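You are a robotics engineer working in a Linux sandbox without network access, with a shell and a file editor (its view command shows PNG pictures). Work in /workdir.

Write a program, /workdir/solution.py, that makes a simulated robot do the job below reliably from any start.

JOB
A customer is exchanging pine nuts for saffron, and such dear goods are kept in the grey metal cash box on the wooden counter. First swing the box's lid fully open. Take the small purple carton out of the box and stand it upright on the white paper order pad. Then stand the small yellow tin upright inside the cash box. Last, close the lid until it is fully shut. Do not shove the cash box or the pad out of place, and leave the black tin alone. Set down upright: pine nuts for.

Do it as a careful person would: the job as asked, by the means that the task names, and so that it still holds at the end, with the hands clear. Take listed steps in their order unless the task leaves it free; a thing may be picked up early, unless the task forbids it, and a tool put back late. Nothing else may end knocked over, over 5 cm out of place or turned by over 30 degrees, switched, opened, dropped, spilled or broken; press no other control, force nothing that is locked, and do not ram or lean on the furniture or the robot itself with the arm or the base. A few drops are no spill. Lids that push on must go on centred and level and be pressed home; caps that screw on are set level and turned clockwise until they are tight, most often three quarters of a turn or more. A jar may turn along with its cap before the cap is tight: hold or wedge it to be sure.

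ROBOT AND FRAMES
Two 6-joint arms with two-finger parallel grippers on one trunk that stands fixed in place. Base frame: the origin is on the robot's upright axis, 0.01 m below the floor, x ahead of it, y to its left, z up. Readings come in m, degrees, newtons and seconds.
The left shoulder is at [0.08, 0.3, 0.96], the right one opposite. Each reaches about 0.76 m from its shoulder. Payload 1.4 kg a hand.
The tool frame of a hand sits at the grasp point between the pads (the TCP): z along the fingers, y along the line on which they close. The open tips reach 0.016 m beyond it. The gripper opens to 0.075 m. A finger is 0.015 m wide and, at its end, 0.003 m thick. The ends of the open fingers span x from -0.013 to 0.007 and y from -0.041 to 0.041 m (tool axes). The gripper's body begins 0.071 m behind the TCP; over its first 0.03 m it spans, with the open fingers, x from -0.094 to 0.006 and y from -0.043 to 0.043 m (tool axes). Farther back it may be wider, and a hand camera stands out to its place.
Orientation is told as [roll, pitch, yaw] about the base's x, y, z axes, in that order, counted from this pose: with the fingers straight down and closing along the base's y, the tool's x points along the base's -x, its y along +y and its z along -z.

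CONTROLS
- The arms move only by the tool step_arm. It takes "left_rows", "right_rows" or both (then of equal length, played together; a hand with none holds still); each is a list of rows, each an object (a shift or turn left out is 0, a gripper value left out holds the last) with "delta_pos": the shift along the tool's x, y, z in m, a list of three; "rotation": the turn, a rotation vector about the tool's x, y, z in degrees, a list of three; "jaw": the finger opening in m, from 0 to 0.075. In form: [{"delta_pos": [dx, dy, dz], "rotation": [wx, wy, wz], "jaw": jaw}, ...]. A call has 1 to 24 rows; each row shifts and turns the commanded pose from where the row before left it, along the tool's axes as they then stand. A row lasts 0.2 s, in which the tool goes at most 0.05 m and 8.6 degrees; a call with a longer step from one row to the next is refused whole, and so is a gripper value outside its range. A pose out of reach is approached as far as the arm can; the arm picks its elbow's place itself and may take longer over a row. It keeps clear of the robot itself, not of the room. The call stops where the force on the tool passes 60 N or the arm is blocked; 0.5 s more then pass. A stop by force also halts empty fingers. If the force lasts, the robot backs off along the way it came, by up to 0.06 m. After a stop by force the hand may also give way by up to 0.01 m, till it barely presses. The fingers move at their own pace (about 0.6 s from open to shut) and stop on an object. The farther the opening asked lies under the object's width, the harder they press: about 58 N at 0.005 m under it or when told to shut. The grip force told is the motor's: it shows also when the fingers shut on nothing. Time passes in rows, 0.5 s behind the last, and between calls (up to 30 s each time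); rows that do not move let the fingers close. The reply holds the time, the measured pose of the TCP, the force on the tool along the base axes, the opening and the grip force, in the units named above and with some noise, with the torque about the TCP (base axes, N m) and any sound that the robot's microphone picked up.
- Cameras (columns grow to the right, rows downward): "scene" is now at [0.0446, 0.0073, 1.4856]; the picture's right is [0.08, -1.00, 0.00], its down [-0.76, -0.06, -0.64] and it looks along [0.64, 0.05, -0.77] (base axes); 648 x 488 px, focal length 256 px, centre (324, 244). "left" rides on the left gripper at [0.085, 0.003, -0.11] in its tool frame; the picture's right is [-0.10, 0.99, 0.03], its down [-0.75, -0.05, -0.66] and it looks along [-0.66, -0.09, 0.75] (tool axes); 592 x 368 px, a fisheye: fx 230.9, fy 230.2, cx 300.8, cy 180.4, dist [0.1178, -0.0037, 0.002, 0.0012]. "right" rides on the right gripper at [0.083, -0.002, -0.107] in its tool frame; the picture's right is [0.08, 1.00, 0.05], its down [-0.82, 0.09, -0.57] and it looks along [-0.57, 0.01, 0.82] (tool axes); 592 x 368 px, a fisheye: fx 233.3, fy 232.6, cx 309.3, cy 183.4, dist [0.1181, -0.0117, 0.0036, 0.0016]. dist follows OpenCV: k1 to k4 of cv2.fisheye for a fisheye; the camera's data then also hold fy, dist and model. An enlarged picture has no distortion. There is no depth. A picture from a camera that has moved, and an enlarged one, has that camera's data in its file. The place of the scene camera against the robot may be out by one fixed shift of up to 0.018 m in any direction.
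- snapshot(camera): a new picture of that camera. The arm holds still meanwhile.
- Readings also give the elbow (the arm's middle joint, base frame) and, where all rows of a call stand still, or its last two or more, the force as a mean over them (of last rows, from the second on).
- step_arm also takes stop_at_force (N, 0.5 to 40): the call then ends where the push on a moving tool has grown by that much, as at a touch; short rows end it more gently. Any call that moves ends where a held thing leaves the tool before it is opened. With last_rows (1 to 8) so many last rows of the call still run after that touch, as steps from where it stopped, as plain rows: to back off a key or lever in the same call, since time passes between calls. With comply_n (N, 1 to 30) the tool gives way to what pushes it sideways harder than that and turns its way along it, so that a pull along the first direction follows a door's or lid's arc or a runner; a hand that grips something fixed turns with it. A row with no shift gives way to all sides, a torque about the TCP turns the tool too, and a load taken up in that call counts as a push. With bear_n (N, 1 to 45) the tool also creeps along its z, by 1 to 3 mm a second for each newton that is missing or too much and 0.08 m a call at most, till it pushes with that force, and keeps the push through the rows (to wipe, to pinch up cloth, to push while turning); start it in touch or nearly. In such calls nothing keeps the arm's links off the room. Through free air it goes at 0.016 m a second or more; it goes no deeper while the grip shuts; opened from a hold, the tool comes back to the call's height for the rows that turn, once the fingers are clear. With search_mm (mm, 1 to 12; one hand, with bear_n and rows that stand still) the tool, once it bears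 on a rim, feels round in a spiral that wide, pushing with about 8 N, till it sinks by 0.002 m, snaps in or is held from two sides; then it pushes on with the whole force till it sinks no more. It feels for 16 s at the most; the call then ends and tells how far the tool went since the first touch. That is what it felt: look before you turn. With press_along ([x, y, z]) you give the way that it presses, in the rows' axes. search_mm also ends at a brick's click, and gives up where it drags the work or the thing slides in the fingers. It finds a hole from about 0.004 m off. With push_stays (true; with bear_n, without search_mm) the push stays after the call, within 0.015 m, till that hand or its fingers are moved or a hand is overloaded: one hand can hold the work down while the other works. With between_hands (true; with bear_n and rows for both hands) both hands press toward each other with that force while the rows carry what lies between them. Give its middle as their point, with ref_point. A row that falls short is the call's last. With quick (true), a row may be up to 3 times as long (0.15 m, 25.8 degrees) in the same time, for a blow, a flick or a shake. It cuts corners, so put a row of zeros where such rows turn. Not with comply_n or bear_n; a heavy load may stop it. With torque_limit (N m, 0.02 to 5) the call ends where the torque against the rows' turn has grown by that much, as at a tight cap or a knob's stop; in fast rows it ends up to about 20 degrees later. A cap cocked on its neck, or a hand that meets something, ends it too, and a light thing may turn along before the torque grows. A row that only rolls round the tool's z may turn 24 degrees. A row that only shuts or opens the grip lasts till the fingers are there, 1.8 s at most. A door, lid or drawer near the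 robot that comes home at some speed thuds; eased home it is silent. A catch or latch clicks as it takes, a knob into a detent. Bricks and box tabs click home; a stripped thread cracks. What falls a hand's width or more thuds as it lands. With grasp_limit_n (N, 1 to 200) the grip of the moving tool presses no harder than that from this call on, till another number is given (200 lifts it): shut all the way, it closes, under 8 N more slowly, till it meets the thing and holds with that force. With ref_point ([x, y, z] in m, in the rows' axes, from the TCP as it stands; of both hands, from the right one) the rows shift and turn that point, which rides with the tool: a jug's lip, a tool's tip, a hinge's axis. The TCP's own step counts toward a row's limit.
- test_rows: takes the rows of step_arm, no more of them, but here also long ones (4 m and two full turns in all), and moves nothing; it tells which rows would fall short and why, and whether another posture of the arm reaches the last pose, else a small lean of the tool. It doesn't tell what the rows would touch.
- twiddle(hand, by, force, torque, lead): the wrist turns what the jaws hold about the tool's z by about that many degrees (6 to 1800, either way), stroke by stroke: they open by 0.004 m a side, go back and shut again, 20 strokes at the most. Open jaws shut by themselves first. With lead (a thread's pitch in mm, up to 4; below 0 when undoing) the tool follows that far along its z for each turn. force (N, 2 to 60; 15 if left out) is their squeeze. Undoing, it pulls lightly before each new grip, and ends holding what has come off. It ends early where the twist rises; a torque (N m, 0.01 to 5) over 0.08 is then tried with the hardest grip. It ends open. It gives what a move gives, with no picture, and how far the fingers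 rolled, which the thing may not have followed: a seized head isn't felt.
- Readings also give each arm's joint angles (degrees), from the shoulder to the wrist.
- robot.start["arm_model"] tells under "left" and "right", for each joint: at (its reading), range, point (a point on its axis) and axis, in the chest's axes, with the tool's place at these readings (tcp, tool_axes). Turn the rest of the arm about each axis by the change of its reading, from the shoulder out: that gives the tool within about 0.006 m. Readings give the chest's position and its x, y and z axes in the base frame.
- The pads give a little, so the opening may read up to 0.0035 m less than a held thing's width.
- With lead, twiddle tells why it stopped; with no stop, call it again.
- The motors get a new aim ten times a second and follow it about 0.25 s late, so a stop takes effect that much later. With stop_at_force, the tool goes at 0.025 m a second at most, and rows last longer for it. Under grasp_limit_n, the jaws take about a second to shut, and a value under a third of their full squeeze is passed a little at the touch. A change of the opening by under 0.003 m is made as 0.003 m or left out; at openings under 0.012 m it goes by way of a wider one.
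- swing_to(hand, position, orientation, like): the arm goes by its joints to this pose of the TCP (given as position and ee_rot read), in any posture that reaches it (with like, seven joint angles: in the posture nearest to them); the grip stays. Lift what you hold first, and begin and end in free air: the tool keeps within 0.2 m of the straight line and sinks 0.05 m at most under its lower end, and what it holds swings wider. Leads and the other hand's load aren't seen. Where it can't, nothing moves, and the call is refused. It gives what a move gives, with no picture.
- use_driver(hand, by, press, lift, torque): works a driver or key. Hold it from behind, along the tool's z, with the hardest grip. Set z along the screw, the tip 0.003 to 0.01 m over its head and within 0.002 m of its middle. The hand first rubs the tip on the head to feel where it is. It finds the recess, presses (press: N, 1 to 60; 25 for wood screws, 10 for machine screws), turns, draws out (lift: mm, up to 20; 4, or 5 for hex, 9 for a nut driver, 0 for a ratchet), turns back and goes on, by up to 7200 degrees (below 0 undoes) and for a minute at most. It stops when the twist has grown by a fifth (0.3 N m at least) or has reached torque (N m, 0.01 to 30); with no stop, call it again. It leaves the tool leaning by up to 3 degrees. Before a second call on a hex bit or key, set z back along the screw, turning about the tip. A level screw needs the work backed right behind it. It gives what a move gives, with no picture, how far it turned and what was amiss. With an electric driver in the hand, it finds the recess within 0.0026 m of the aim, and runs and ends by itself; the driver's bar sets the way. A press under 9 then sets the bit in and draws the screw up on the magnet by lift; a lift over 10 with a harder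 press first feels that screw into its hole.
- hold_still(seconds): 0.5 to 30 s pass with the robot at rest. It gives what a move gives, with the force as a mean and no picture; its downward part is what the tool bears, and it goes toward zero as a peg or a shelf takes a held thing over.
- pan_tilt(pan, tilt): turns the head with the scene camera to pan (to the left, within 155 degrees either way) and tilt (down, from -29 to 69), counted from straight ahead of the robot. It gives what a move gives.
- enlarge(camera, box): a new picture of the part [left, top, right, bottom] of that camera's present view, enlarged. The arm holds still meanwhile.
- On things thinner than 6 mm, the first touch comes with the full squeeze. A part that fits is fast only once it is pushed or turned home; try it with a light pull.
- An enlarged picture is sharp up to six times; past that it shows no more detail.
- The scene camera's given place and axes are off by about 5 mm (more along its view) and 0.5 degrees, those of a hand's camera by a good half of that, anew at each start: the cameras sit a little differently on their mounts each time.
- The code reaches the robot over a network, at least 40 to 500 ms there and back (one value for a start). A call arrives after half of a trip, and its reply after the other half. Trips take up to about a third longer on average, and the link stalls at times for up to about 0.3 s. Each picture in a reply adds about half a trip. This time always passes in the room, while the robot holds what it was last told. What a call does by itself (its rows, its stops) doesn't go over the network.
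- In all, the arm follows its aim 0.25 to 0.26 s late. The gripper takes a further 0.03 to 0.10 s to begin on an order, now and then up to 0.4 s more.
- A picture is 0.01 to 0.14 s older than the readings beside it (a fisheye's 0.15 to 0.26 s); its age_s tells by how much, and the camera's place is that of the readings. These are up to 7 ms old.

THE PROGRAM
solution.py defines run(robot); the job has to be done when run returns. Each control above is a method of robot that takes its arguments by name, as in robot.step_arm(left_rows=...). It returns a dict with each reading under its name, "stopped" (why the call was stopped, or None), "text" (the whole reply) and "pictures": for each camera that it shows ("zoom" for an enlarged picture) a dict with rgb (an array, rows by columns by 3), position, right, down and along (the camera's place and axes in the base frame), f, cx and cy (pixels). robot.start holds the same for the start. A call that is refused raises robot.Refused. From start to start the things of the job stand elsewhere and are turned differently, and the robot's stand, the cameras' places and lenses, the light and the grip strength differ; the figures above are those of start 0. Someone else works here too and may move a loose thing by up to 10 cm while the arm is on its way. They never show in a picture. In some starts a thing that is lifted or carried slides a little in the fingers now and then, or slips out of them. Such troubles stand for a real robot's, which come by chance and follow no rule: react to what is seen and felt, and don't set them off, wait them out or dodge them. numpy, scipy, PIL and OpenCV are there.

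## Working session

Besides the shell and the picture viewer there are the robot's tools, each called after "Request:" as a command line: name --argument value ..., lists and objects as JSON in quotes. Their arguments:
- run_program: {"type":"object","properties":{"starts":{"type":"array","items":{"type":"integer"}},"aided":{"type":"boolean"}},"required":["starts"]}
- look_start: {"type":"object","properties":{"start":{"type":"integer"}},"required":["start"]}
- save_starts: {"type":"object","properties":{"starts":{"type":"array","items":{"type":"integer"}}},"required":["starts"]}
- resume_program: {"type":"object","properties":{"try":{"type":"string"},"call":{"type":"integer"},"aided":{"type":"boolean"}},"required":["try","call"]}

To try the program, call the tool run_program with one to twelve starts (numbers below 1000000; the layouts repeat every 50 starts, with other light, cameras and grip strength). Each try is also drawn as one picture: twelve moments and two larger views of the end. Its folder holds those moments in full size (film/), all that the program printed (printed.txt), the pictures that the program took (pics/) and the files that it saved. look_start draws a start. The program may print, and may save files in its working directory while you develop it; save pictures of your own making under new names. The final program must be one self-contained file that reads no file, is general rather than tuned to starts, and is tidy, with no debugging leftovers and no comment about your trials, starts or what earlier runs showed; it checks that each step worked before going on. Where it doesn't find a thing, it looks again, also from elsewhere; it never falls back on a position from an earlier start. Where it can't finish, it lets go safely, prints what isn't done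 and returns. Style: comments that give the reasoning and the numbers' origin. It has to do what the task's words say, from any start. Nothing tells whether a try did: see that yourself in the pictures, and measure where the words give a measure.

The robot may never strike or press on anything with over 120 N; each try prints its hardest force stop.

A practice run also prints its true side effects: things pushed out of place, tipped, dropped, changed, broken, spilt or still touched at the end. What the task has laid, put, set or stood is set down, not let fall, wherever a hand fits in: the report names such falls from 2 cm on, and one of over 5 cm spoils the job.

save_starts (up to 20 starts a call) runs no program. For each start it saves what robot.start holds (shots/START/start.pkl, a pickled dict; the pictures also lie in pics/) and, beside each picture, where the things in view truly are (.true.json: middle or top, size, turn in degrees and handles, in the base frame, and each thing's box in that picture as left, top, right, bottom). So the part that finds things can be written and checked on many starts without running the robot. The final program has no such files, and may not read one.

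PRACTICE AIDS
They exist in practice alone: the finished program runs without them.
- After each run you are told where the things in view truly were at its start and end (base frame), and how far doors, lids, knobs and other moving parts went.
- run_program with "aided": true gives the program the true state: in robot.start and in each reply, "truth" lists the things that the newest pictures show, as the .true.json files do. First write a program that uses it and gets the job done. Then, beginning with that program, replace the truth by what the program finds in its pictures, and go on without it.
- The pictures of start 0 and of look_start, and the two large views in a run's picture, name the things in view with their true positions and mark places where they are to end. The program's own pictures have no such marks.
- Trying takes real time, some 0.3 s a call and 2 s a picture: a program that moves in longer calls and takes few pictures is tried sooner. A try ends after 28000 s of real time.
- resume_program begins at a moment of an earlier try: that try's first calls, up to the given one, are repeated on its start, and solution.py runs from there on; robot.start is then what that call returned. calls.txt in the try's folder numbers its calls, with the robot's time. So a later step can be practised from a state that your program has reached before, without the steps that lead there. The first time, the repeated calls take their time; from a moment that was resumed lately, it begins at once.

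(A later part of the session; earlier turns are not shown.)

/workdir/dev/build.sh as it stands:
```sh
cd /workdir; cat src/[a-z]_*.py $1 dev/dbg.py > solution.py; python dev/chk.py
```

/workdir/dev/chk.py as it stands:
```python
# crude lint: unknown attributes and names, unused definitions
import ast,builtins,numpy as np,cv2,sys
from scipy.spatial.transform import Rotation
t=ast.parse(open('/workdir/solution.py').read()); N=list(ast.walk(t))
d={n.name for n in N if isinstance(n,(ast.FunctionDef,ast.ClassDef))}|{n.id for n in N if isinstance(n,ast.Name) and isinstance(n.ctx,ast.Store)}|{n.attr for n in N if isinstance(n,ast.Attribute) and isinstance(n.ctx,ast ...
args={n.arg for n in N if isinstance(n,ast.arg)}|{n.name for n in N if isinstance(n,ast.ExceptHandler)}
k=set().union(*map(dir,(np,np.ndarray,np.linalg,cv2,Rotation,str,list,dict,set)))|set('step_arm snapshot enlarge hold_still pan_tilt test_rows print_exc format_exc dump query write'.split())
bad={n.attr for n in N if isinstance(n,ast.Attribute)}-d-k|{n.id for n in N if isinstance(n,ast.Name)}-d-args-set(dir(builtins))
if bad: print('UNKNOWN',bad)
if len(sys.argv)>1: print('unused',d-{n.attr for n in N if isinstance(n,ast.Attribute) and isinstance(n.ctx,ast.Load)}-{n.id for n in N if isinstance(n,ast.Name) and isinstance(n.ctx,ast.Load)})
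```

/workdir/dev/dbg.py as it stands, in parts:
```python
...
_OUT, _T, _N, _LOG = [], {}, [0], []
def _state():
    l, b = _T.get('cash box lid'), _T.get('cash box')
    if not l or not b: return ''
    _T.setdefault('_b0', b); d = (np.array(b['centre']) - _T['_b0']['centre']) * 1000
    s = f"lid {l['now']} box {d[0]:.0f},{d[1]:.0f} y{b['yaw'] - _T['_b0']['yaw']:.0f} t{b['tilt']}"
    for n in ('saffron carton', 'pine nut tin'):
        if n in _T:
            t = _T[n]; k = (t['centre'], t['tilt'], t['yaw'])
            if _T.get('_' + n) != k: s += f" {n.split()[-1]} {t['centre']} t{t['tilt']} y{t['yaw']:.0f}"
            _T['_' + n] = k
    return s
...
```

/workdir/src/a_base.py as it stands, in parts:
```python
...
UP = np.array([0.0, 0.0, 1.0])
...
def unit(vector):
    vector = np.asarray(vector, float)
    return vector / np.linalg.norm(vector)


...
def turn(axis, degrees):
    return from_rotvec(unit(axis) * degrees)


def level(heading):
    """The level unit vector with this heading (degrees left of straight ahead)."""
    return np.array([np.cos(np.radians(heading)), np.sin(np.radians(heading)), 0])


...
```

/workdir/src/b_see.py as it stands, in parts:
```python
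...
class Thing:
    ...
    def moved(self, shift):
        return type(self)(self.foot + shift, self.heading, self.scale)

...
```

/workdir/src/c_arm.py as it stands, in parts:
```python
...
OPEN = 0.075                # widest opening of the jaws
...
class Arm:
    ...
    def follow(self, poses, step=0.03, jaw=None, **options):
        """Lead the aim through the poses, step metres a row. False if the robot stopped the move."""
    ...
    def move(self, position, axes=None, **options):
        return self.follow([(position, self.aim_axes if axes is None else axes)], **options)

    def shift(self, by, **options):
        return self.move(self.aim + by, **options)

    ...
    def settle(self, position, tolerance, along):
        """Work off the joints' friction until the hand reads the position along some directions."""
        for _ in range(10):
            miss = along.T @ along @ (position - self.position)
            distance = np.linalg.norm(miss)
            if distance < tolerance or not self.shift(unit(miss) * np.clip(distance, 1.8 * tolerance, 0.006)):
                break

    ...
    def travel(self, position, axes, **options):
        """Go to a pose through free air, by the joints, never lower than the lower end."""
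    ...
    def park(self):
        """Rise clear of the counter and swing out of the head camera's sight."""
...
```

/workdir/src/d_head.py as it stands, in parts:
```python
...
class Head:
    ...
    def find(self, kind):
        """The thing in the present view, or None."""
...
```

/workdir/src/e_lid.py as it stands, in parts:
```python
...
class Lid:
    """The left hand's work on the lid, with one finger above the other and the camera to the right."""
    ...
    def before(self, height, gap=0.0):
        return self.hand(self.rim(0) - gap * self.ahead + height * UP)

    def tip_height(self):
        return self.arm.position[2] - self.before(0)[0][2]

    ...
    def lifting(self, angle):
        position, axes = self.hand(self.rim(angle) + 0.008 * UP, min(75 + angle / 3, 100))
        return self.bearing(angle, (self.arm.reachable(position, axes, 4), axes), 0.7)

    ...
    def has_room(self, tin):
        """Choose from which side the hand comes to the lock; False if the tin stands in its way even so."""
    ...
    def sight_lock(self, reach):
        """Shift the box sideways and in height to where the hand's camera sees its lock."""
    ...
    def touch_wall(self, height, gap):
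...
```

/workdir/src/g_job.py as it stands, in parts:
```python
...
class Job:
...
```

View /workdir/pics/m.png

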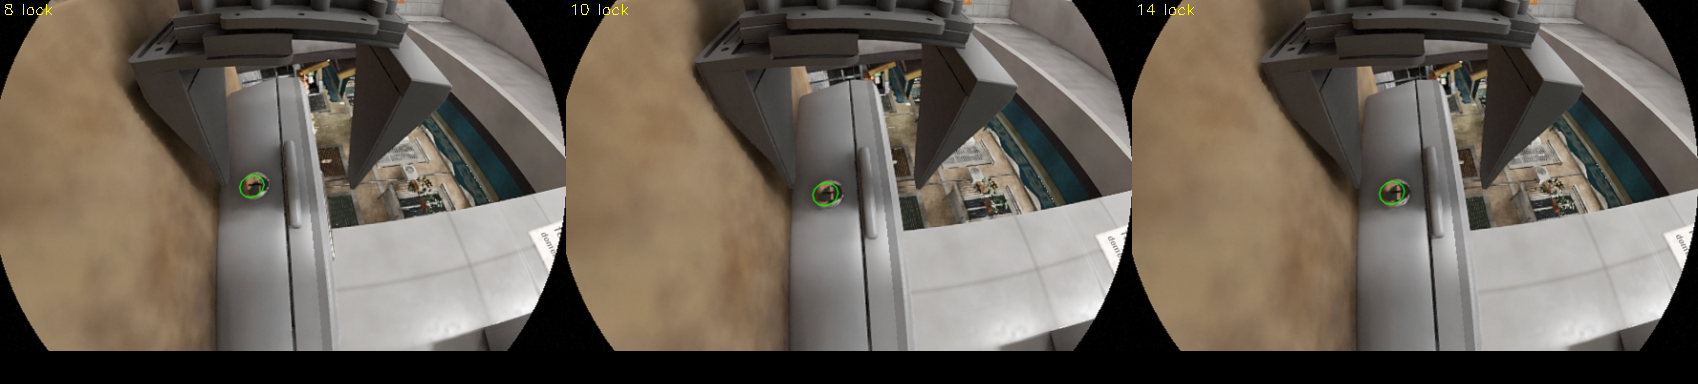

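```bash
cd /workdir; cat > dev/x_flick.py <<'E'
VAR=[(.13,0,.04,0),(.10,0,.04,0),(.08,0,.04,0),(.10,8,.04,0),(.10,0,.08,.005),(.13,0,.08,.005),(.08,15,.04,.004),(.12,15,.04,0),(.13,8,.04,.004),(.10,15,.04,.004),(.06,10,.04,.003)]
def run(robot):
    job=Job(robot); job.right.park(); job.left.park(); arm=job.left
    lid=Lid(arm,job.head,job.find(Box)); lid.has_room(job.head.find(Tin))
    arm.travel(*lid.before(0.07, 0.05), jaw=OPEN); arm.move(*lid.before(-0.005, 0.05)); lid.sight_lock(0.05)
    lid.touch_wall(-0.022,0.04); lead=(arm.aim - arm.position) @ lid.ahead
    arm.move(*lid.before(-0.034, 0.025), step=0.01); lid.sight_lock(0.024)
    H=lambda:np.array(_T['cash box lid']['pivot'])
    h0,b0=H(),lid.box; res=[]
    for stroke,pitch,lean,fwd in VAR:
        h=H(); lid.box=b0.moved(h-h0); start=lid.before(-0.035)[0]
        arm.move(*lid.before(-0.034, 0.025), step=0.01)
        arm.move(start - 0.015 * lid.ahead, step=0.01); arm.settle(start, 0.003, UP[None]); arm.shift((0.014 + lead) * lid.ahead, step=0.005)
        top = arm.aim + stroke * unit(UP + lean * lid.ahead), turn(level(lid.box.heading + 90), pitch) @ arm.aim_axes
        p,a=lid.lifting(15); arm.heard=''
        arm.follow([top,(p+fwd*lid.ahead,a)], step=0.15, quick=True)
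        ang=_T['cash box lid']['now']; c='c' if 'click' in arm.heard else ''; th=lid.tip_height()
        if ang>3:
            arm.follow([lid.lifting(x) for x in (22,26,30,35)],step=0.01)
            if _T['cash box lid']['now']<20: c+='L'
        res.append(f"{ang:.0f}{c}{'' if ang>3 else '^' if th>0.02 else '_'}/{(H()-h)@lid.ahead*1000:.0f}")
        if ang>3: arm.follow([lid.lifting(x) for x in (30,20,10,5,2)],step=0.01)
        elif th<0.02: arm.move(*lid.before(-0.02), step=0.01)
        arm.shift(-0.03*lid.ahead,step=0.01)
    print('RES',' '.join(f'{r:8}' for r in res))
E
sh dev/build.sh dev/x_flick.py
```

```text
(no output)
```

Request:
run_program --starts '[0,3,5,7,8,13,30,37,45,49]' --aided true

```text
start 0: the program ran to its end; ended at 144 s after 116 calls; force stops 0; side effects: none; picture: runs/032_start0/film.png
truly, at the start (base frame, m): cash box lid middle [0.509, 0.063, 0.988], turned to -0.0 degrees (shut 0.0, open 105.0); saffron carton middle [0.491, 0.065, 0.944], turned 82.0 degrees; order pad middle [0.626, -0.152, 0.914], turned 174.0 degrees; pine nut tin middle [0.506, -0.137, 0.939], turned -167.0 degrees; pepper tin middle [0.435, -0.318, 0.939], turned 79.0 degrees; cash box middle [0.511, 0.063, 0.937], turned -98.0 degrees; cash register void key middle [0.656, -0.343, 1.078], slid to -0.0 (shut 0.0, open 0.004); cash register drawer release key middle [0.662, -0.395, 1.078], slid to -0.0 (shut 0.0, open 0.004); cash register drawer middle [0.683, -0.491, 0.944], slid to 0.0 (shut 0.0, open 0.24); cash register bag key middle [0.706, -0.337, 1.078], slid to -0.0 (shut 0.0, open 0.004)
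truly, at the end (base frame, m): cash box lid middle [0.52, 0.056, 0.988], turned to -0.0 degrees (shut 0.0, open 105.0); saffron carton middle [0.543, -0.005, 0.944], turned 84.0 degrees; order pad middle [0.626, -0.152, 0.914], turned 174.0 degrees; pine nut tin middle [0.506, -0.137, 0.939], turned -167.0 degrees; cash box middle [0.523, 0.056, 0.937], turned -95.0 degrees; pepper tin middle [0.435, -0.318, 0.939], turned 79.0 degrees; cash register drawer release key middle [0.662, -0.395, 1.078], slid to -0.0 (shut 0.0, open 0.004); cash register void key middle [0.656, -0.343, 1.078], slid to -0.0 (shut 0.0, open 0.004); cash register total key middle [0.675, -0.498, 1.078], slid to -0.0 (shut 0.0, open 0.004); cash register juice key middle [0.712, -0.388, 1.078], slid to -0.0 (shut 0.0, open 0.004); cash register bag key middle [0.706, -0.337, 1.078], slid to -0.0 (shut 0.0, open 0.004); cash register chestnuts key middle [0.718, -0.44, 1.078], slid to -0.0 (shut 0.0, open 0.004); cash register drawer middle [0.683, -0.491, 0.944], slid to 0.0 (shut 0.0, open 0.24)
truly, parts that move: cash box lid turns from 0 (shut) to 105 (open) degrees: -0 at the start, -0 to 33 on the way, -0 at the end; cash register void key slides from 0 (shut) to 4 (open) mm: -0 at the start, -0 to -0 on the way, -0 at the end; cash register drawer release key slides from 0 (shut) to 4 (open) mm: -0 at the start, -0 to -0 on the way, -0 at the end; cash register drawer slides from 0 (shut) to 240 (open) mm: 0 at the start, 0 to 0 on the way, 0 at the end; cash register bag key slides from 0 (shut) to 4 (open) mm: -0 at the start, -0 to -0 on the way, -0 at the end; cash register juice key slides from 0 (shut) to 4 (open) mm: -0 at the start, -0 to -0 on the way, -0 at the end; cash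 register total key slides from 0 (shut) to 4 (open) mm: -0 at the start, -0 to -0 on the way, -0 at the end; cash register chestnuts key slides from 0 (shut) to 4 (open) mm: -0 at the start, -0 to -0 on the way, -0 at the end
RES 17/1     0_/-1    0_/-2    19/-1    0_/3     22/-1    19/0     -0c^/-1  22/-1    19/1     16/-1

start 3: the program ran to its end; ended at 179 s after 169 calls; force stops 2, the hardest at 60 N; side effects: none; picture: runs/032_start3/film.png
truly, at the start (base frame, m): cash box lid middle [0.505, 0.123, 0.969], turned to -0.0 degrees (shut 0.0, open 105.0); saffron carton middle [0.488, 0.122, 0.928], turned 91.0 degrees; order pad middle [0.597, -0.168, 0.899], turned -45.0 degrees; pine nut tin middle [0.432, -0.118, 0.924], turned 15.0 degrees; pepper tin middle [0.387, -0.269, 0.924], turned 87.0 degrees; cash box middle [0.507, 0.123, 0.921], turned -89.0 degrees; cash register drawer middle [0.627, -0.498, 0.93], slid to 0.0 (shut 0.0, open 0.24); cash register void key middle [0.615, -0.348, 1.064], slid to -0.0 (shut 0.0, open 0.004); cash register drawer release key middle [0.616, -0.4, 1.064], slid to -0.0 (shut 0.0, open 0.004); cash register total key middle [0.619, -0.504, 1.064], slid to -0.0 (shut 0.0, open 0.004); cash register bag key middle [0.665, -0.347, 1.064], slid to -0.0 (shut 0.0, open 0.004); cash register juice key middle [0.666, -0.399, 1.064], slid to -0.0 (shut 0.0, open 0.004); cash register chestnuts key middle [0.667, -0.451, 1.064], slid to -0.0 (shut 0.0, open 0.004); cash register parsley key middle [0.669, -0.502, 1.064], slid to -0.0 (shut 0.0, open 0.004)
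truly, at the end (base frame, m): cash box lid middle [0.55, 0.12, 0.969], turned to -0.0 degrees (shut 0.0, open 105.0); saffron carton middle [0.531, 0.119, 0.928], turned 96.0 degrees; order pad middle [0.597, -0.168, 0.899], turned -45.0 degrees; pine nut tin middle [0.432, -0.118, 0.924], turned 15.0 degrees; cash box middle [0.552, 0.121, 0.921], turned -83.0 degrees; pepper tin middle [0.387, -0.269, 0.924], turned 87.0 degrees; cash register drawer release key middle [0.616, -0.4, 1.064], slid to -0.0 (shut 0.0, open 0.004); cash register void key middle [0.615, -0.348, 1.064], slid to -0.0 (shut 0.0, open 0.004); cash register total key middle [0.619, -0.504, 1.064], slid to -0.0 (shut 0.0, open 0.004); cash register juice key middle [0.666, -0.399, 1.064], slid to -0.0 (shut 0.0, open 0.004); cash register chestnuts key middle [0.667, -0.451, 1.064], slid to -0.0 (shut 0.0, open 0.004); cash register bag key middle [0.665, -0.347, 1.064], slid to -0.0 (shut 0.0, open 0.004); cash register parsley key middle [0.669, -0.502, 1.064], slid to -0.0 (shut 0.0, open 0.004); cash register drawer middle [0.627, -0.498, 0.93], slid to 0.0 (shut 0.0, open 0.24); cash register wine key middle [0.716, -0.397, 1.064], slid to -0.0 (shut 0.0, open 0.004); cash register oil key middle [0.717, -0.449, 1.064], slid to -0.0 (shut 0.0, open 0.004)
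truly, parts that move: cash box lid turns from 0 (shut) to 105 (open) degrees: -0 at the start, -0 to 31.6 on the way, -0 at the end; cash register drawer slides from 0 (shut) to 240 (open) mm: 0 at the start, 0 to 0 on the way, 0 at the end; cash register void key slides from 0 (shut) to 4 (open) mm: -0 at the start, -0 to -0 on the way, -0 at the end; cash register drawer release key slides from 0 (shut) to 4 (open) mm: -0 at the start, -0 to -0 on the way, -0 at the end; cash register total key slides from 0 (shut) to 4 (open) mm: -0 at the start, -0 to -0 on the way, -0 at the end; cash register bag key slides from 0 (shut) to 4 (open) mm: -0 at the start, -0 to -0 on the way, -0 at the end; cash register juice key slides from 0 (shut) to 4 (open) mm: -0 at the start, -0 to -0 on the way, -0 at the end; cash register chestnuts key slides from 0 (shut) to 4 (open) mm: -0 at the start, -0 to -0 on the way, -0 at the end
RES -0c^/10  -0^/9    0_/3     16/0     0_/5     14/6     11/8     -0c^/-1  -0c^/-1  17/3     0^/5

start 5: the program ran to its end; ended at 143 s after 112 calls; force stops 0; side effects: none; picture: runs/032_start5/film.png
truly, at the start (base frame, m): cash box lid middle [0.453, 0.084, 0.968], turned to -0.0 degrees (shut 0.0, open 105.0); saffron carton middle [0.435, 0.08, 0.926], turned 104.0 degrees; order pad middle [0.583, -0.133, 0.895], turned 142.0 degrees; pine nut tin middle [0.368, -0.167, 0.922], turned 52.0 degrees; pepper tin middle [0.363, -0.312, 0.922], turned 44.0 degrees; cash box middle [0.455, 0.085, 0.918], turned -76.0 degrees; cash register total key middle [0.644, -0.451, 1.06], slid to -0.0 (shut 0.0, open 0.004); cash register drawer release key middle [0.632, -0.348, 1.06], slid to -0.0 (shut 0.0, open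 0.004); cash register void key middle [0.626, -0.296, 1.06], slid to -0.0 (shut 0.0, open 0.004); cash register drawer middle [0.652, -0.444, 0.926], slid to 0.0 (shut 0.0, open 0.24)
truly, at the end (base frame, m): cash box lid middle [0.466, 0.084, 0.968], turned to -0.0 degrees (shut 0.0, open 105.0); saffron carton middle [0.448, 0.08, 0.926], turned 105.0 degrees; order pad middle [0.583, -0.133, 0.895], turned 142.0 degrees; pine nut tin middle [0.368, -0.167, 0.922], turned 52.0 degrees; cash box middle [0.468, 0.085, 0.918], turned -76.0 degrees; pepper tin middle [0.363, -0.312, 0.922], turned 44.0 degrees; cash register drawer release key middle [0.632, -0.348, 1.06], slid to -0.0 (shut 0.0, open 0.004); cash register total key middle [0.644, -0.451, 1.06], slid to -0.0 (shut 0.0, open 0.004); cash register void key middle [0.626, -0.296, 1.06], slid to -0.0 (shut 0.0, open 0.004); cash register chestnuts key middle [0.688, -0.394, 1.06], slid to -0.0 (shut 0.0, open 0.004); cash register juice key middle [0.682, -0.342, 1.06], slid to -0.0 (shut 0.0, open 0.004); cash register parsley key middle [0.694, -0.446, 1.06], slid to -0.0 (shut 0.0, open 0.004); cash register drawer middle [0.652, -0.444, 0.926], slid to 0.0 (shut 0.0, open 0.24); cash register bag key middle [0.676, -0.291, 1.06], slid to -0.0 (shut 0.0, open 0.004)
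truly, parts that move: cash box lid turns from 0 (shut) to 105 (open) degrees: -0 at the start, -0 to 30.7 on the way, -0 at the end; cash register total key slides from 0 (shut) to 4 (open) mm: -0 at the start, -0 to -0 on the way, -0 at the end; cash register drawer release key slides from 0 (shut) to 4 (open) mm: -0 at the start, -0 to -0 on the way, -0 at the end; cash register void key slides from 0 (shut) to 4 (open) mm: -0 at the start, -0 to -0 on the way, -0 at the end; cash register drawer slides from 0 (shut) to 240 (open) mm: 0 at the start, 0 to 0 on the way, 0 at the end; cash register chestnuts key slides from 0 (shut) to 4 (open) mm: -0 at the start, -0 to -0 on the way, -0 at the end; cash register juice key slides from 0 (shut) to 4 (open) mm: -0 at the start, -0 to -0 on the way, -0 at the end; cash register parsley key slides from 0 (shut) to 4 (open) mm: -0 at the start, -0 to -0 on the way, -0 at the end
RES -0^/1    -0^/5    0_/5     -0^/0    0^/10    -0^/0    -0^/0    -0^/1    -0^/-0   18/2     0^/8

start 7: the program ran to its end; ended at 163 s after 128 calls; force stops 0; side effects: cash box was pushed out of place; picture: runs/032_start7/film.png
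truly, at the start (base frame, m): cash box lid middle [0.581, 0.03, 0.965], turned to -0.0 degrees (shut 0.0, open 105.0); saffron carton middle [0.565, 0.028, 0.926], turned 95.0 degrees; order pad middle [0.631, -0.208, 0.896], turned 97.0 degrees; pine nut tin middle [0.529, -0.283, 0.921], turned -80.0 degrees; pepper tin middle [0.439, -0.346, 0.921], turned 68.0 degrees; cash box middle [0.584, 0.03, 0.917], turned -85.0 degrees; cash register void key middle [0.671, -0.401, 1.061], slid to -0.0 (shut 0.0, open 0.004); cash register drawer release key middle [0.672, -0.453, 1.061], slid to -0.0 (shut 0.0, open 0.004)
truly, at the end (base frame, m): cash box lid middle [0.647, 0.021, 0.965], turned to -0.0 degrees (shut 0.0, open 105.0); saffron carton middle [0.631, 0.019, 0.926], turned 101.0 degrees; order pad middle [0.631, -0.208, 0.896], turned 97.0 degrees; pine nut tin middle [0.529, -0.283, 0.921], turned -80.0 degrees; cash box middle [0.649, 0.022, 0.917], turned -80.0 degrees; pepper tin middle [0.439, -0.346, 0.921], turned 68.0 degrees; cash register void key middle [0.671, -0.401, 1.061], slid to -0.0 (shut 0.0, open 0.004); cash register drawer release key middle [0.672, -0.453, 1.061], slid to -0.0 (shut 0.0, open 0.004); cash register total key middle [0.674, -0.557, 1.061], slid to -0.0 (shut 0.0, open 0.004); cash register bag key middle [0.721, -0.4, 1.061], slid to -0.0 (shut 0.0, open 0.004); cash register juice key middle [0.722, -0.452, 1.061], slid to -0.0 (shut 0.0, open 0.004)
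truly, parts that move: cash box lid turns from 0 (shut) to 105 (open) degrees: -0 at the start, -0 to 33.3 on the way, -0 at the end; cash register void key slides from 0 (shut) to 4 (open) mm: -0 at the start, -0 to -0 on the way, -0 at the end; cash register drawer release key slides from 0 (shut) to 4 (open) mm: -0 at the start, -0 to -0 on the way, -0 at the end; cash register bag key slides from 0 (shut) to 4 (open) mm: -0 at the start, -0 to -0 on the way, -0 at the end; cash register total key slides from 0 (shut) to 4 (open) mm: -0 at the start, -0 to -0 on the way, -0 at the end; cash register juice key slides from 0 (shut) to 4 (open) mm: -0 at the start, -0 to -0 on the way, -0 at the end
RES 22/2     14/6     9/7      19/2     8/8      22/4     19/5     -0c^/1   24/3     22/4     11/10

start 8: the program ran to its end; ended at 154 s after 109 calls; force stops 0; side effects: none; picture: runs/032_start8/film.png
truly, at the start (base frame, m): cash box lid middle [0.539, 0.045, 0.985], turned to -0.0 degrees (shut 0.0, open 105.0); saffron carton middle [0.52, 0.043, 0.938], turned 99.0 degrees; order pad middle [0.562, -0.25, 0.909], turned 101.0 degrees; pine nut tin middle [0.47, -0.231, 0.934], turned -113.0 degrees; pepper tin middle [0.371, -0.344, 0.934], turned 78.0 degrees; cash box middle [0.541, 0.046, 0.933], turned -81.0 degrees; cash register drawer release key middle [0.603, -0.475, 1.073], slid to -0.0 (shut 0.0, open 0.004); cash register void key middle [0.605, -0.423, 1.073], slid to -0.0 (shut 0.0, open 0.004); cash register total key middle [0.6, -0.579, 1.073], slid to -0.0 (shut 0.0, open 0.004); cash register drawer middle [0.608, -0.573, 0.939], slid to 0.0 (shut 0.0, open 0.24); cash register juice key middle [0.653,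 -0.477, 1.073], slid to -0.0 (shut 0.0, open 0.004); cash register chestnuts key middle [0.651, -0.529, 1.073], slid to -0.0 (shut 0.0, open 0.004); cash register bag key middle [0.655, -0.425, 1.073], slid to -0.0 (shut 0.0, open 0.004); cash register parsley key middle [0.65, -0.581, 1.073], slid to -0.0 (shut 0.0, open 0.004)
truly, at the end (base frame, m): cash box lid middle [0.57, 0.041, 0.985], turned to -0.0 degrees (shut 0.0, open 105.0); saffron carton middle [0.552, 0.037, 0.938], turned 102.0 degrees; order pad middle [0.562, -0.25, 0.909], turned 101.0 degrees; pine nut tin middle [0.47, -0.231, 0.934], turned -113.0 degrees; cash box middle [0.572, 0.041, 0.933], turned -78.0 degrees; pepper tin middle [0.371, -0.344, 0.934], turned 78.0 degrees; cash register void key middle [0.605, -0.423, 1.073], slid to -0.0 (shut 0.0, open 0.004); cash register drawer release key middle [0.603, -0.475, 1.073], slid to -0.0 (shut 0.0, open 0.004); cash register total key middle [0.6, -0.579, 1.073], slid to -0.0 (shut 0.0, open 0.004); cash register bag key middle [0.655, -0.425, 1.073], slid to -0.0 (shut 0.0, open 0.004); cash register juice key middle [0.653, -0.477, 1.073], slid to -0.0 (shut 0.0, open 0.004); cash register chestnuts key middle [0.651, -0.529, 1.073], slid to -0.0 (shut 0.0, open 0.004); cash register drawer middle [0.608, -0.573, 0.939], slid to 0.0 (shut 0.0, open 0.24); cash register parsley key middle [0.65, -0.581, 1.073], slid to -0.0 (shut 0.0, open 0.004); cash register granita key middle [0.705, -0.426, 1.073], slid to -0.0 (shut 0.0, open 0.004); cash register wine key middle [0.703, -0.478, 1.073], slid to -0.0 (shut 0.0, open 0.004)
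truly, parts that move: cash box lid turns from 0 (shut) to 105 (open) degrees: -0 at the start, -0 to 32.3 on the way, -0 at the end; cash register drawer release key slides from 0 (shut) to 4 (open) mm: -0 at the start, -0 to -0 on the way, -0 at the end; cash register void key slides from 0 (shut) to 4 (open) mm: -0 at the start, -0 to -0 on the way, -0 at the end; cash register total key slides from 0 (shut) to 4 (open) mm: -0 at the start, -0 to -0 on the way, -0 at the end; cash register drawer slides from 0 (shut) to 240 (open) mm: 0 at the start, 0 to 0 on the way, 0 at the end; cash register juice key slides from 0 (shut) to 4 (open) mm: -0 at the start, -0 to -0 on the way, -0 at the end; cash register chestnuts key slides from 0 (shut) to 4 (open) mm: -0 at the start, -0 to -0 on the way, -0 at the end; cash register bag key slides from 0 (shut) to 4 (open) mm: -0 at the start, -0 to -0 on the way, -0 at the end
RES 18/2     11/5     10/5     16/3     10/4     18/3     16/1     -0c^/0   -0c^/3   -0c^/0   12/4

start 13: the program ran to its end; ended at 148 s after 119 calls; force stops 0; side effects: none; picture: runs/032_start13/film.png
truly, at the start (base frame, m): cash box lid middle [0.548, 0.096, 0.979], turned to -0.0 degrees (shut 0.0, open 105.0); saffron carton middle [0.531, 0.091, 0.939], turned 107.0 degrees; order pad middle [0.582, -0.228, 0.908], turned 36.0 degrees; pine nut tin middle [0.425, -0.197, 0.934], turned -165.0 degrees; cash box top [0.55, 0.097, 0.908], turned -73.0 degrees; pepper tin middle [0.444, -0.285, 0.934], turned 131.0 degrees; cash box middle [0.55, 0.097, 0.93], turned -73.0 degrees; cash register void key middle [0.666, -0.359, 1.072], slid to -0.0 (shut 0.0, open 0.004); cash register drawer release key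 middle [0.67, -0.411, 1.072], slid to -0.0 (shut 0.0, open 0.004); cash register drawer middle [0.686, -0.508, 0.938], slid to 0.0 (shut 0.0, open 0.24)
truly, at the end (base frame, m): cash box lid middle [0.574, 0.099, 0.979], turned to -0.0 degrees (shut 0.0, open 105.0); saffron carton middle [0.563, 0.094, 0.939], turned 110.0 degrees; order pad middle [0.582, -0.228, 0.908], turned 36.0 degrees; pine nut tin middle [0.425, -0.197, 0.934], turned -165.0 degrees; cash box middle [0.576, 0.099, 0.93], turned -70.0 degrees; pepper tin middle [0.444, -0.285, 0.934], turned 131.0 degrees; cash register drawer release key middle [0.67, -0.411, 1.072], slid to -0.0 (shut 0.0, open 0.004); cash register void key middle [0.666, -0.359, 1.072], slid to -0.0 (shut 0.0, open 0.004); cash register total key middle [0.679, -0.515, 1.072], slid to -0.0 (shut 0.0, open 0.004); cash register juice key middle [0.72, -0.407, 1.072], slid to -0.0 (shut 0.0, open 0.004); cash register bag key middle [0.715, -0.355, 1.072], slid to -0.0 (shut 0.0, open 0.004); cash register chestnuts key middle [0.724, -0.459, 1.072], slid to -0.0 (shut 0.0, open 0.004)
truly, parts that move: cash box lid turns from 0 (shut) to 105 (open) degrees: -0 at the start, -0 to 31.7 on the way, -0 at the end; cash register void key slides from 0 (shut) to 4 (open) mm: -0 at the start, -0 to -0 on the way, -0 at the end; cash register drawer release key slides from 0 (shut) to 4 (open) mm: -0 at the start, -0 to -0 on the way, -0 at the end; cash register drawer slides from 0 (shut) to 240 (open) mm: 0 at the start, 0 to 0 on the way, 0 at the end; cash register bag key slides from 0 (shut) to 4 (open) mm: -0 at the start, -0 to -0 on the way, -0 at the end; cash register juice key slides from 0 (shut) to 4 (open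) mm: -0 at the start, -0 to -0 on the way, -0 at the end; cash register total key slides from 0 (shut) to 4 (open) mm: -0 at the start, -0 to -0 on the way, -0 at the end; cash register chestnuts key slides from 0 (shut) to 4 (open) mm: -0 at the start, -0 to -0 on the way, -0 at the end
RES 17/4     0^/3     0_/-1    16/4     0_/5     18/6     -0^/4    18/3     20/3     -0^/3    0_/5

start 30: the program ran to its end; ended at 168 s after 110 calls; force stops 0; side effects: none; picture: runs/032_start30/film.png
truly, at the start (base frame, m): cash box lid middle [0.542, 0.127, 0.972], turned to -0.0 degrees (shut 0.0, open 105.0); saffron carton middle [0.526, 0.133, 0.933], turned 69.0 degrees; order pad middle [0.659, -0.1, 0.904], turned 99.0 degrees; pine nut tin middle [0.464, -0.083, 0.93], turned -166.0 degrees; pepper tin middle [0.398, -0.256, 0.93], turned 103.0 degrees; cash box middle [0.544, 0.126, 0.925], turned -111.0 degrees; cash register drawer middle [0.648, -0.425, 0.935], slid to 0.0 (shut 0.0, open 0.24); cash register total key middle [0.64, -0.431, 1.069], slid to -0.0 (shut 0.0, open 0.004); cash register drawer release key middle [0.645, -0.327, 1.069], slid to -0.0 (shut 0.0, open 0.004); cash register void key middle [0.648, -0.275, 1.069], slid to -0.0 (shut 0.0, open 0.004); cash register chestnuts key middle [0.692, -0.381, 1.069], slid to -0.0 (shut 0.0, open 0.004); cash register parsley key middle [0.69, -0.433, 1.069], slid to -0.0 (shut 0.0, open 0.004); cash register juice key middle [0.695, -0.33, 1.069], slid to -0.0 (shut 0.0, open 0.004)
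truly, at the end (base frame, m): cash box lid middle [0.56, 0.121, 0.972], turned to -0.0 degrees (shut 0.0, open 105.0); saffron carton middle [0.547, 0.127, 0.933], turned 67.0 degrees; order pad middle [0.659, -0.1, 0.904], turned 99.0 degrees; pine nut tin middle [0.464, -0.083, 0.93], turned -166.0 degrees; cash box middle [0.562, 0.121, 0.925], turned -113.0 degrees; pepper tin middle [0.398, -0.256, 0.93], turned 103.0 degrees; cash register total key middle [0.64, -0.431, 1.069], slid to -0.0 (shut 0.0, open 0.004); cash register drawer release key middle [0.645, -0.327, 1.069], slid to -0.0 (shut 0.0, open 0.004); cash register void key middle [0.648, -0.275, 1.069], slid to -0.0 (shut 0.0, open 0.004); cash register drawer middle [0.648, -0.425, 0.935], slid to 0.0 (shut 0.0, open 0.24); cash register parsley key middle [0.69, -0.433, 1.069], slid to -0.0 (shut 0.0, open 0.004); cash register chestnuts key middle [0.692, -0.381, 1.069], slid to -0.0 (shut 0.0, open 0.004); cash register juice key middle [0.695, -0.33, 1.069], slid to -0.0 (shut 0.0, open 0.004); card terminal clear key middle [0.488, -0.783, 0.954], slid to -0.0 (shut 0.0, open 0.004); cash register bag key middle [0.698, -0.278, 1.069], slid to -0.0 (shut 0.0, open 0.004)
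truly, parts that move: cash box lid turns from 0 (shut) to 105 (open) degrees: -0 at the start, -0 to 33.4 on the way, -0 at the end; cash register drawer slides from 0 (shut) to 240 (open) mm: 0 at the start, 0 to 0 on the way, 0 at the end; cash register total key slides from 0 (shut) to 4 (open) mm: -0 at the start, -0 to -0 on the way, -0 at the end; cash register drawer release key slides from 0 (shut) to 4 (open) mm: -0 at the start, -0 to -0 on the way, -0 at the end; cash register void key slides from 0 (shut) to 4 (open) mm: -0 at the start, -0 to -0 on the way, -0 at the end; cash register chestnuts key slides from 0 (shut) to 4 (open) mm: -0 at the start, -0 to -0 on the way, -0 at the end; cash register parsley key slides from 0 (shut) to 4 (open) mm: -0 at the start, -0 to -0 on the way, -0 at the end; cash register juice key slides from 0 (shut) to 4 (open) mm: -0 at the start, -0 to -0 on the way, -0 at the end
RES -0c^/1   20/-1    14/2     21/0     18/6     -0c^/3   -0c^/-1  -0c^/0   -0c^/0   -0c^/0   19/1

start 37: the program ran to its end; ended at 81 s after 69 calls; force stops 0; side effects: cash box lid is still touched; picture: runs/032_start37/film.png
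truly, at the start (base frame, m): cash box lid middle [0.492, 0.058, 0.976], turned to -0.0 degrees (shut 0.0, open 105.0); saffron carton middle [0.475, 0.056, 0.937], turned 99.0 degrees; order pad middle [0.502, -0.255, 0.907], turned 163.0 degrees; pine nut tin middle [0.482, -0.158, 0.932], turned -129.0 degrees; pepper tin middle [0.365, -0.341, 0.932], turned 38.0 degrees; cash box middle [0.494, 0.058, 0.928], turned -81.0 degrees; cash register drawer release key middle [0.605, -0.48, 1.071], slid to -0.0 (shut 0.0, open 0.004); cash register void key middle [0.603, -0.428, 1.071], slid to -0.0 (shut 0.0, open 0.004); cash register total key middle [0.608, -0.584, 1.071], slid to -0.0 (shut 0.0, open 0.004); cash register drawer middle [0.616, -0.577, 0.937], slid to 0.0 (shut 0.0, open 0.24); cash register juice key middle [0.655, -0.478, 1.071], slid to -0.0 (shut 0.0, open 0.004); cash register bag key middle [0.653, -0.426, 1.071], slid to -0.0 (shut 0.0, open 0.004); cash register chestnuts key middle [0.656, -0.53, 1.071], slid to -0.0 (shut 0.0, open 0.004); cash register parsley key middle [0.658, -0.582, 1.071], slid to -0.0 (shut 0.0, open 0.004)
truly, at the end (base frame, m): cash box lid middle [0.448, 0.044, 0.986], turned to 7.3 degrees (shut 0.0, open 105.0); saffron carton middle [0.428, 0.042, 0.937], turned 98.0 degrees; order pad middle [0.502, -0.255, 0.907], turned 163.0 degrees; pine nut tin middle [0.482, -0.158, 0.932], turned -129.0 degrees; cash box top [0.446, 0.044, 0.907], turned -82.0 degrees; cash box middle [0.446, 0.044, 0.928], turned -82.0 degrees; pepper tin middle [0.365, -0.341, 0.932], turned 38.0 degrees; cash register void key middle [0.603, -0.428, 1.071], slid to -0.0 (shut 0.0, open 0.004); cash register drawer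 release key middle [0.605, -0.48, 1.071], slid to -0.0 (shut 0.0, open 0.004); cash register total key middle [0.608, -0.584, 1.071], slid to -0.0 (shut 0.0, open 0.004); cash register bag key middle [0.653, -0.426, 1.071], slid to -0.0 (shut 0.0, open 0.004); cash register juice key middle [0.655, -0.478, 1.071], slid to -0.0 (shut 0.0, open 0.004); cash register chestnuts key middle [0.656, -0.53, 1.071], slid to -0.0 (shut 0.0, open 0.004); cash register parsley key middle [0.658, -0.582, 1.071], slid to -0.0 (shut 0.0, open 0.004); cash register drawer middle [0.616, -0.577, 0.937], slid to 0.0 (shut 0.0, open 0.24); cash register granita key middle [0.703, -0.425, 1.071], slid to -0.0 (shut 0.0, open 0.004)
truly, parts that move: cash box lid turns from 0 (shut) to 105 (open) degrees: -0 at the start, -0 to 33.4 on the way, 7.3 at the end; cash register drawer release key slides from 0 (shut) to 4 (open) mm: -0 at the start, -0 to -0 on the way, -0 at the end; cash register void key slides from 0 (shut) to 4 (open) mm: -0 at the start, -0 to -0 on the way, -0 at the end; cash register total key slides from 0 (shut) to 4 (open) mm: -0 at the start, -0 to -0 on the way, -0 at the end; cash register drawer slides from 0 (shut) to 240 (open) mm: 0 at the start, 0 to 0 on the way, 0 at the end; cash register juice key slides from 0 (shut) to 4 (open) mm: -0 at the start, -0 to -0 on the way, -0 at the end; cash register bag key slides from 0 (shut) to 4 (open) mm: -0 at the start, -0 to -0 on the way, -0 at the end; cash register chestnuts key slides from 0 (shut) to 4 (open) mm: -0 at the start, -0 to -0 on the way, -0 at the end
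Failure('the left arm cannot reach that far')

start 45: the program ran to its end; ended at 202 s after 127 calls; force stops 0; side effects: none; picture: runs/032_start45/film.png
truly, at the start (base frame, m): cash box lid middle [0.549, 0.007, 0.982], turned to -0.0 degrees (shut 0.0, open 105.0); order pad middle [0.58, -0.246, 0.906], turned -18.0 degrees; pine nut tin middle [0.399, -0.129, 0.931], turned -72.0 degrees; cash box top [0.551, 0.006, 0.906], turned -110.0 degrees; pepper tin middle [0.387, -0.353, 0.931], turned 53.0 degrees; cash register drawer release key middle [0.61, -0.48, 1.07], slid to -0.0 (shut 0.0, open 0.004); cash register void key middle [0.614, -0.428, 1.07], slid to -0.0 (shut 0.0, open 0.004); cash register total key middle [0.602, -0.584, 1.07], slid to -0.0 (shut 0.0, open 0.004); cash box middle [0.551, 0.006, 0.93], turned -110.0 degrees; cash register drawer middle [0.611, -0.578, 0.936], slid to 0.0 (shut 0.0, open 0.24); cash register juice key middle [0.66, -0.483, 1.07], slid to -0.0 (shut 0.0, open 0.004); cash register chestnuts key middle [0.656, -0.535, 1.07], slid to -0.0 (shut 0.0, open 0.004); cash register bag key middle [0.664, -0.432, 1.07], slid to -0.0 (shut 0.0, open 0.004); cash register parsley key middle [0.652, -0.587, 1.07], slid to -0.0 (shut 0.0, open 0.004)
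truly, at the end (base frame, m): cash box lid middle [0.575, -0.009, 0.982], turned to -0.0 degrees (shut 0.0, open 105.0); saffron carton middle [0.559, -0.004, 0.935], turned 73.0 degrees; order pad middle [0.58, -0.246, 0.906], turned -18.0 degrees; pine nut tin middle [0.399, -0.129, 0.931], turned -72.0 degrees; cash box middle [0.577, -0.01, 0.93], turned -107.0 degrees; pepper tin middle [0.387, -0.353, 0.931], turned 53.0 degrees; cash register drawer release key middle [0.61, -0.48, 1.07], slid to -0.0 (shut 0.0, open 0.004); cash register void key middle [0.614, -0.428, 1.07], slid to -0.0 (shut 0.0, open 0.004); cash register total key middle [0.602, -0.584, 1.07], slid to -0.0 (shut 0.0, open 0.004); cash register juice key middle [0.66, -0.483, 1.07], slid to -0.0 (shut 0.0, open 0.004); cash register bag key middle [0.664, -0.432, 1.07], slid to -0.0 (shut 0.0, open 0.004); cash register chestnuts key middle [0.656, -0.535, 1.07], slid to -0.0 (shut 0.0, open 0.004); cash register parsley key middle [0.652, -0.587, 1.07], slid to -0.0 (shut 0.0, open 0.004); cash register drawer middle [0.611, -0.578, 0.936], slid to 0.0 (shut 0.0, open 0.24); cash register wine key middle [0.71, -0.487, 1.07], slid to -0.0 (shut 0.0, open 0.004); cash register granita key middle [0.713, -0.435, 1.07], slid to -0.0 (shut 0.0, open 0.004)
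truly, parts that move: cash box lid turns from 0 (shut) to 105 (open) degrees: -0 at the start, -0 to 32.5 on the way, -0 at the end; cash register drawer release key slides from 0 (shut) to 4 (open) mm: -0 at the start, -0 to -0 on the way, -0 at the end; cash register void key slides from 0 (shut) to 4 (open) mm: -0 at the start, -0 to -0 on the way, -0 at the end; cash register total key slides from 0 (shut) to 4 (open) mm: -0 at the start, -0 to -0 on the way, -0 at the end; cash register drawer slides from 0 (shut) to 240 (open) mm: 0 at the start, 0 to 0 on the way, 0 at the end; cash register juice key slides from 0 (shut) to 4 (open) mm: -0 at the start, -0 to -0 on the way, -0 at the end; cash register chestnuts key slides from 0 (shut) to 4 (open) mm: -0 at the start, -0 to -0 on the way, -0 at the end; cash register bag key slides from 0 (shut) to 4 (open) mm: -0 at the start, -0 to -0 on the way, -0 at the end
RES 19/-1    13/3     10/4     18/0     12/3     19/4     18/1     -0c^/1   21/4     19/3     13/5

start 49: the program ran to its end; ended at 186 s after 118 calls; force stops 0; side effects: none; picture: runs/032_start49/film.png
truly, at the start (base frame, m): cash box lid middle [0.544, 0.023, 0.975], turned to -0.0 degrees (shut 0.0, open 105.0); saffron carton middle [0.527, 0.019, 0.931], turned 102.0 degrees; order pad middle [0.603, -0.219, 0.902], turned 108.0 degrees; pine nut tin middle [0.44, -0.198, 0.929], turned 127.0 degrees; pepper tin middle [0.426, -0.356, 0.929], turned 84.0 degrees; cash box middle [0.547, 0.024, 0.925], turned -78.0 degrees; cash register void key middle [0.634, -0.35, 1.067], slid to -0.0 (shut 0.0, open 0.004); cash register drawer release key middle [0.638, -0.402, 1.067], slid to -0.0 (shut 0.0,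 open 0.004); cash register bag key middle [0.684, -0.346, 1.067], slid to -0.0 (shut 0.0, open 0.004); cash register drawer middle [0.654, -0.499, 0.932], slid to 0.0 (shut 0.0, open 0.24)
truly, at the end (base frame, m): cash box lid middle [0.57, 0.026, 0.975], turned to -0.0 degrees (shut 0.0, open 105.0); saffron carton middle [0.549, 0.022, 0.931], turned 102.0 degrees; order pad middle [0.603, -0.219, 0.902], turned 108.0 degrees; pine nut tin middle [0.44, -0.198, 0.929], turned 127.0 degrees; cash box middle [0.572, 0.027, 0.925], turned -78.0 degrees; pepper tin middle [0.426, -0.356, 0.929], turned 84.0 degrees; cash register drawer release key middle [0.638, -0.402, 1.067], slid to -0.0 (shut 0.0, open 0.004); cash register void key middle [0.634, -0.35, 1.067], slid to -0.0 (shut 0.0, open 0.004); cash register total key middle [0.646, -0.505, 1.067], slid to -0.0 (shut 0.0, open 0.004); cash register juice key middle [0.688, -0.398, 1.067], slid to -0.0 (shut 0.0, open 0.004); cash register bag key middle [0.684, -0.346, 1.067], slid to -0.0 (shut 0.0, open 0.004); cash register chestnuts key middle [0.692, -0.45, 1.067], slid to -0.0 (shut 0.0, open 0.004); cash register drawer middle [0.654, -0.499, 0.932], slid to 0.0 (shut 0.0, open 0.24); cash register parsley key middle [0.696, -0.502, 1.067], slid to -0.0 (shut 0.0, open 0.004); cash register granita key middle [0.734, -0.342, 1.067], slid to -0.0 (shut 0.0, open 0.004)
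truly, parts that move: cash box lid turns from 0 (shut) to 105 (open) degrees: -0 at the start, -0 to 34.1 on the way, -0 at the end; cash register void key slides from 0 (shut) to 4 (open) mm: -0 at the start, -0 to -0 on the way, -0 at the end; cash register drawer release key slides from 0 (shut) to 4 (open) mm: -0 at the start, -0 to -0 on the way, -0 at the end; cash register bag key slides from 0 (shut) to 4 (open) mm: -0 at the start, -0 to -0 on the way, -0 at the end; cash register drawer slides from 0 (shut) to 240 (open) mm: 0 at the start, 0 to 0 on the way, 0 at the end; cash register juice key slides from 0 (shut) to 4 (open) mm: -0 at the start, -0 to -0 on the way, -0 at the end; cash register total key slides from 0 (shut) to 4 (open) mm: -0 at the start, -0 to -0 on the way, -0 at the end; cash register chestnuts key slides from 0 (shut) to 4 (open) mm: -0 at the start, -0 to -0 on the way, -0 at the end
RES -0c^/2   15/2     0_/5     20/-1    15/4     22/2     20/3     -0c^/0   24/-1    22/0     15/3
```

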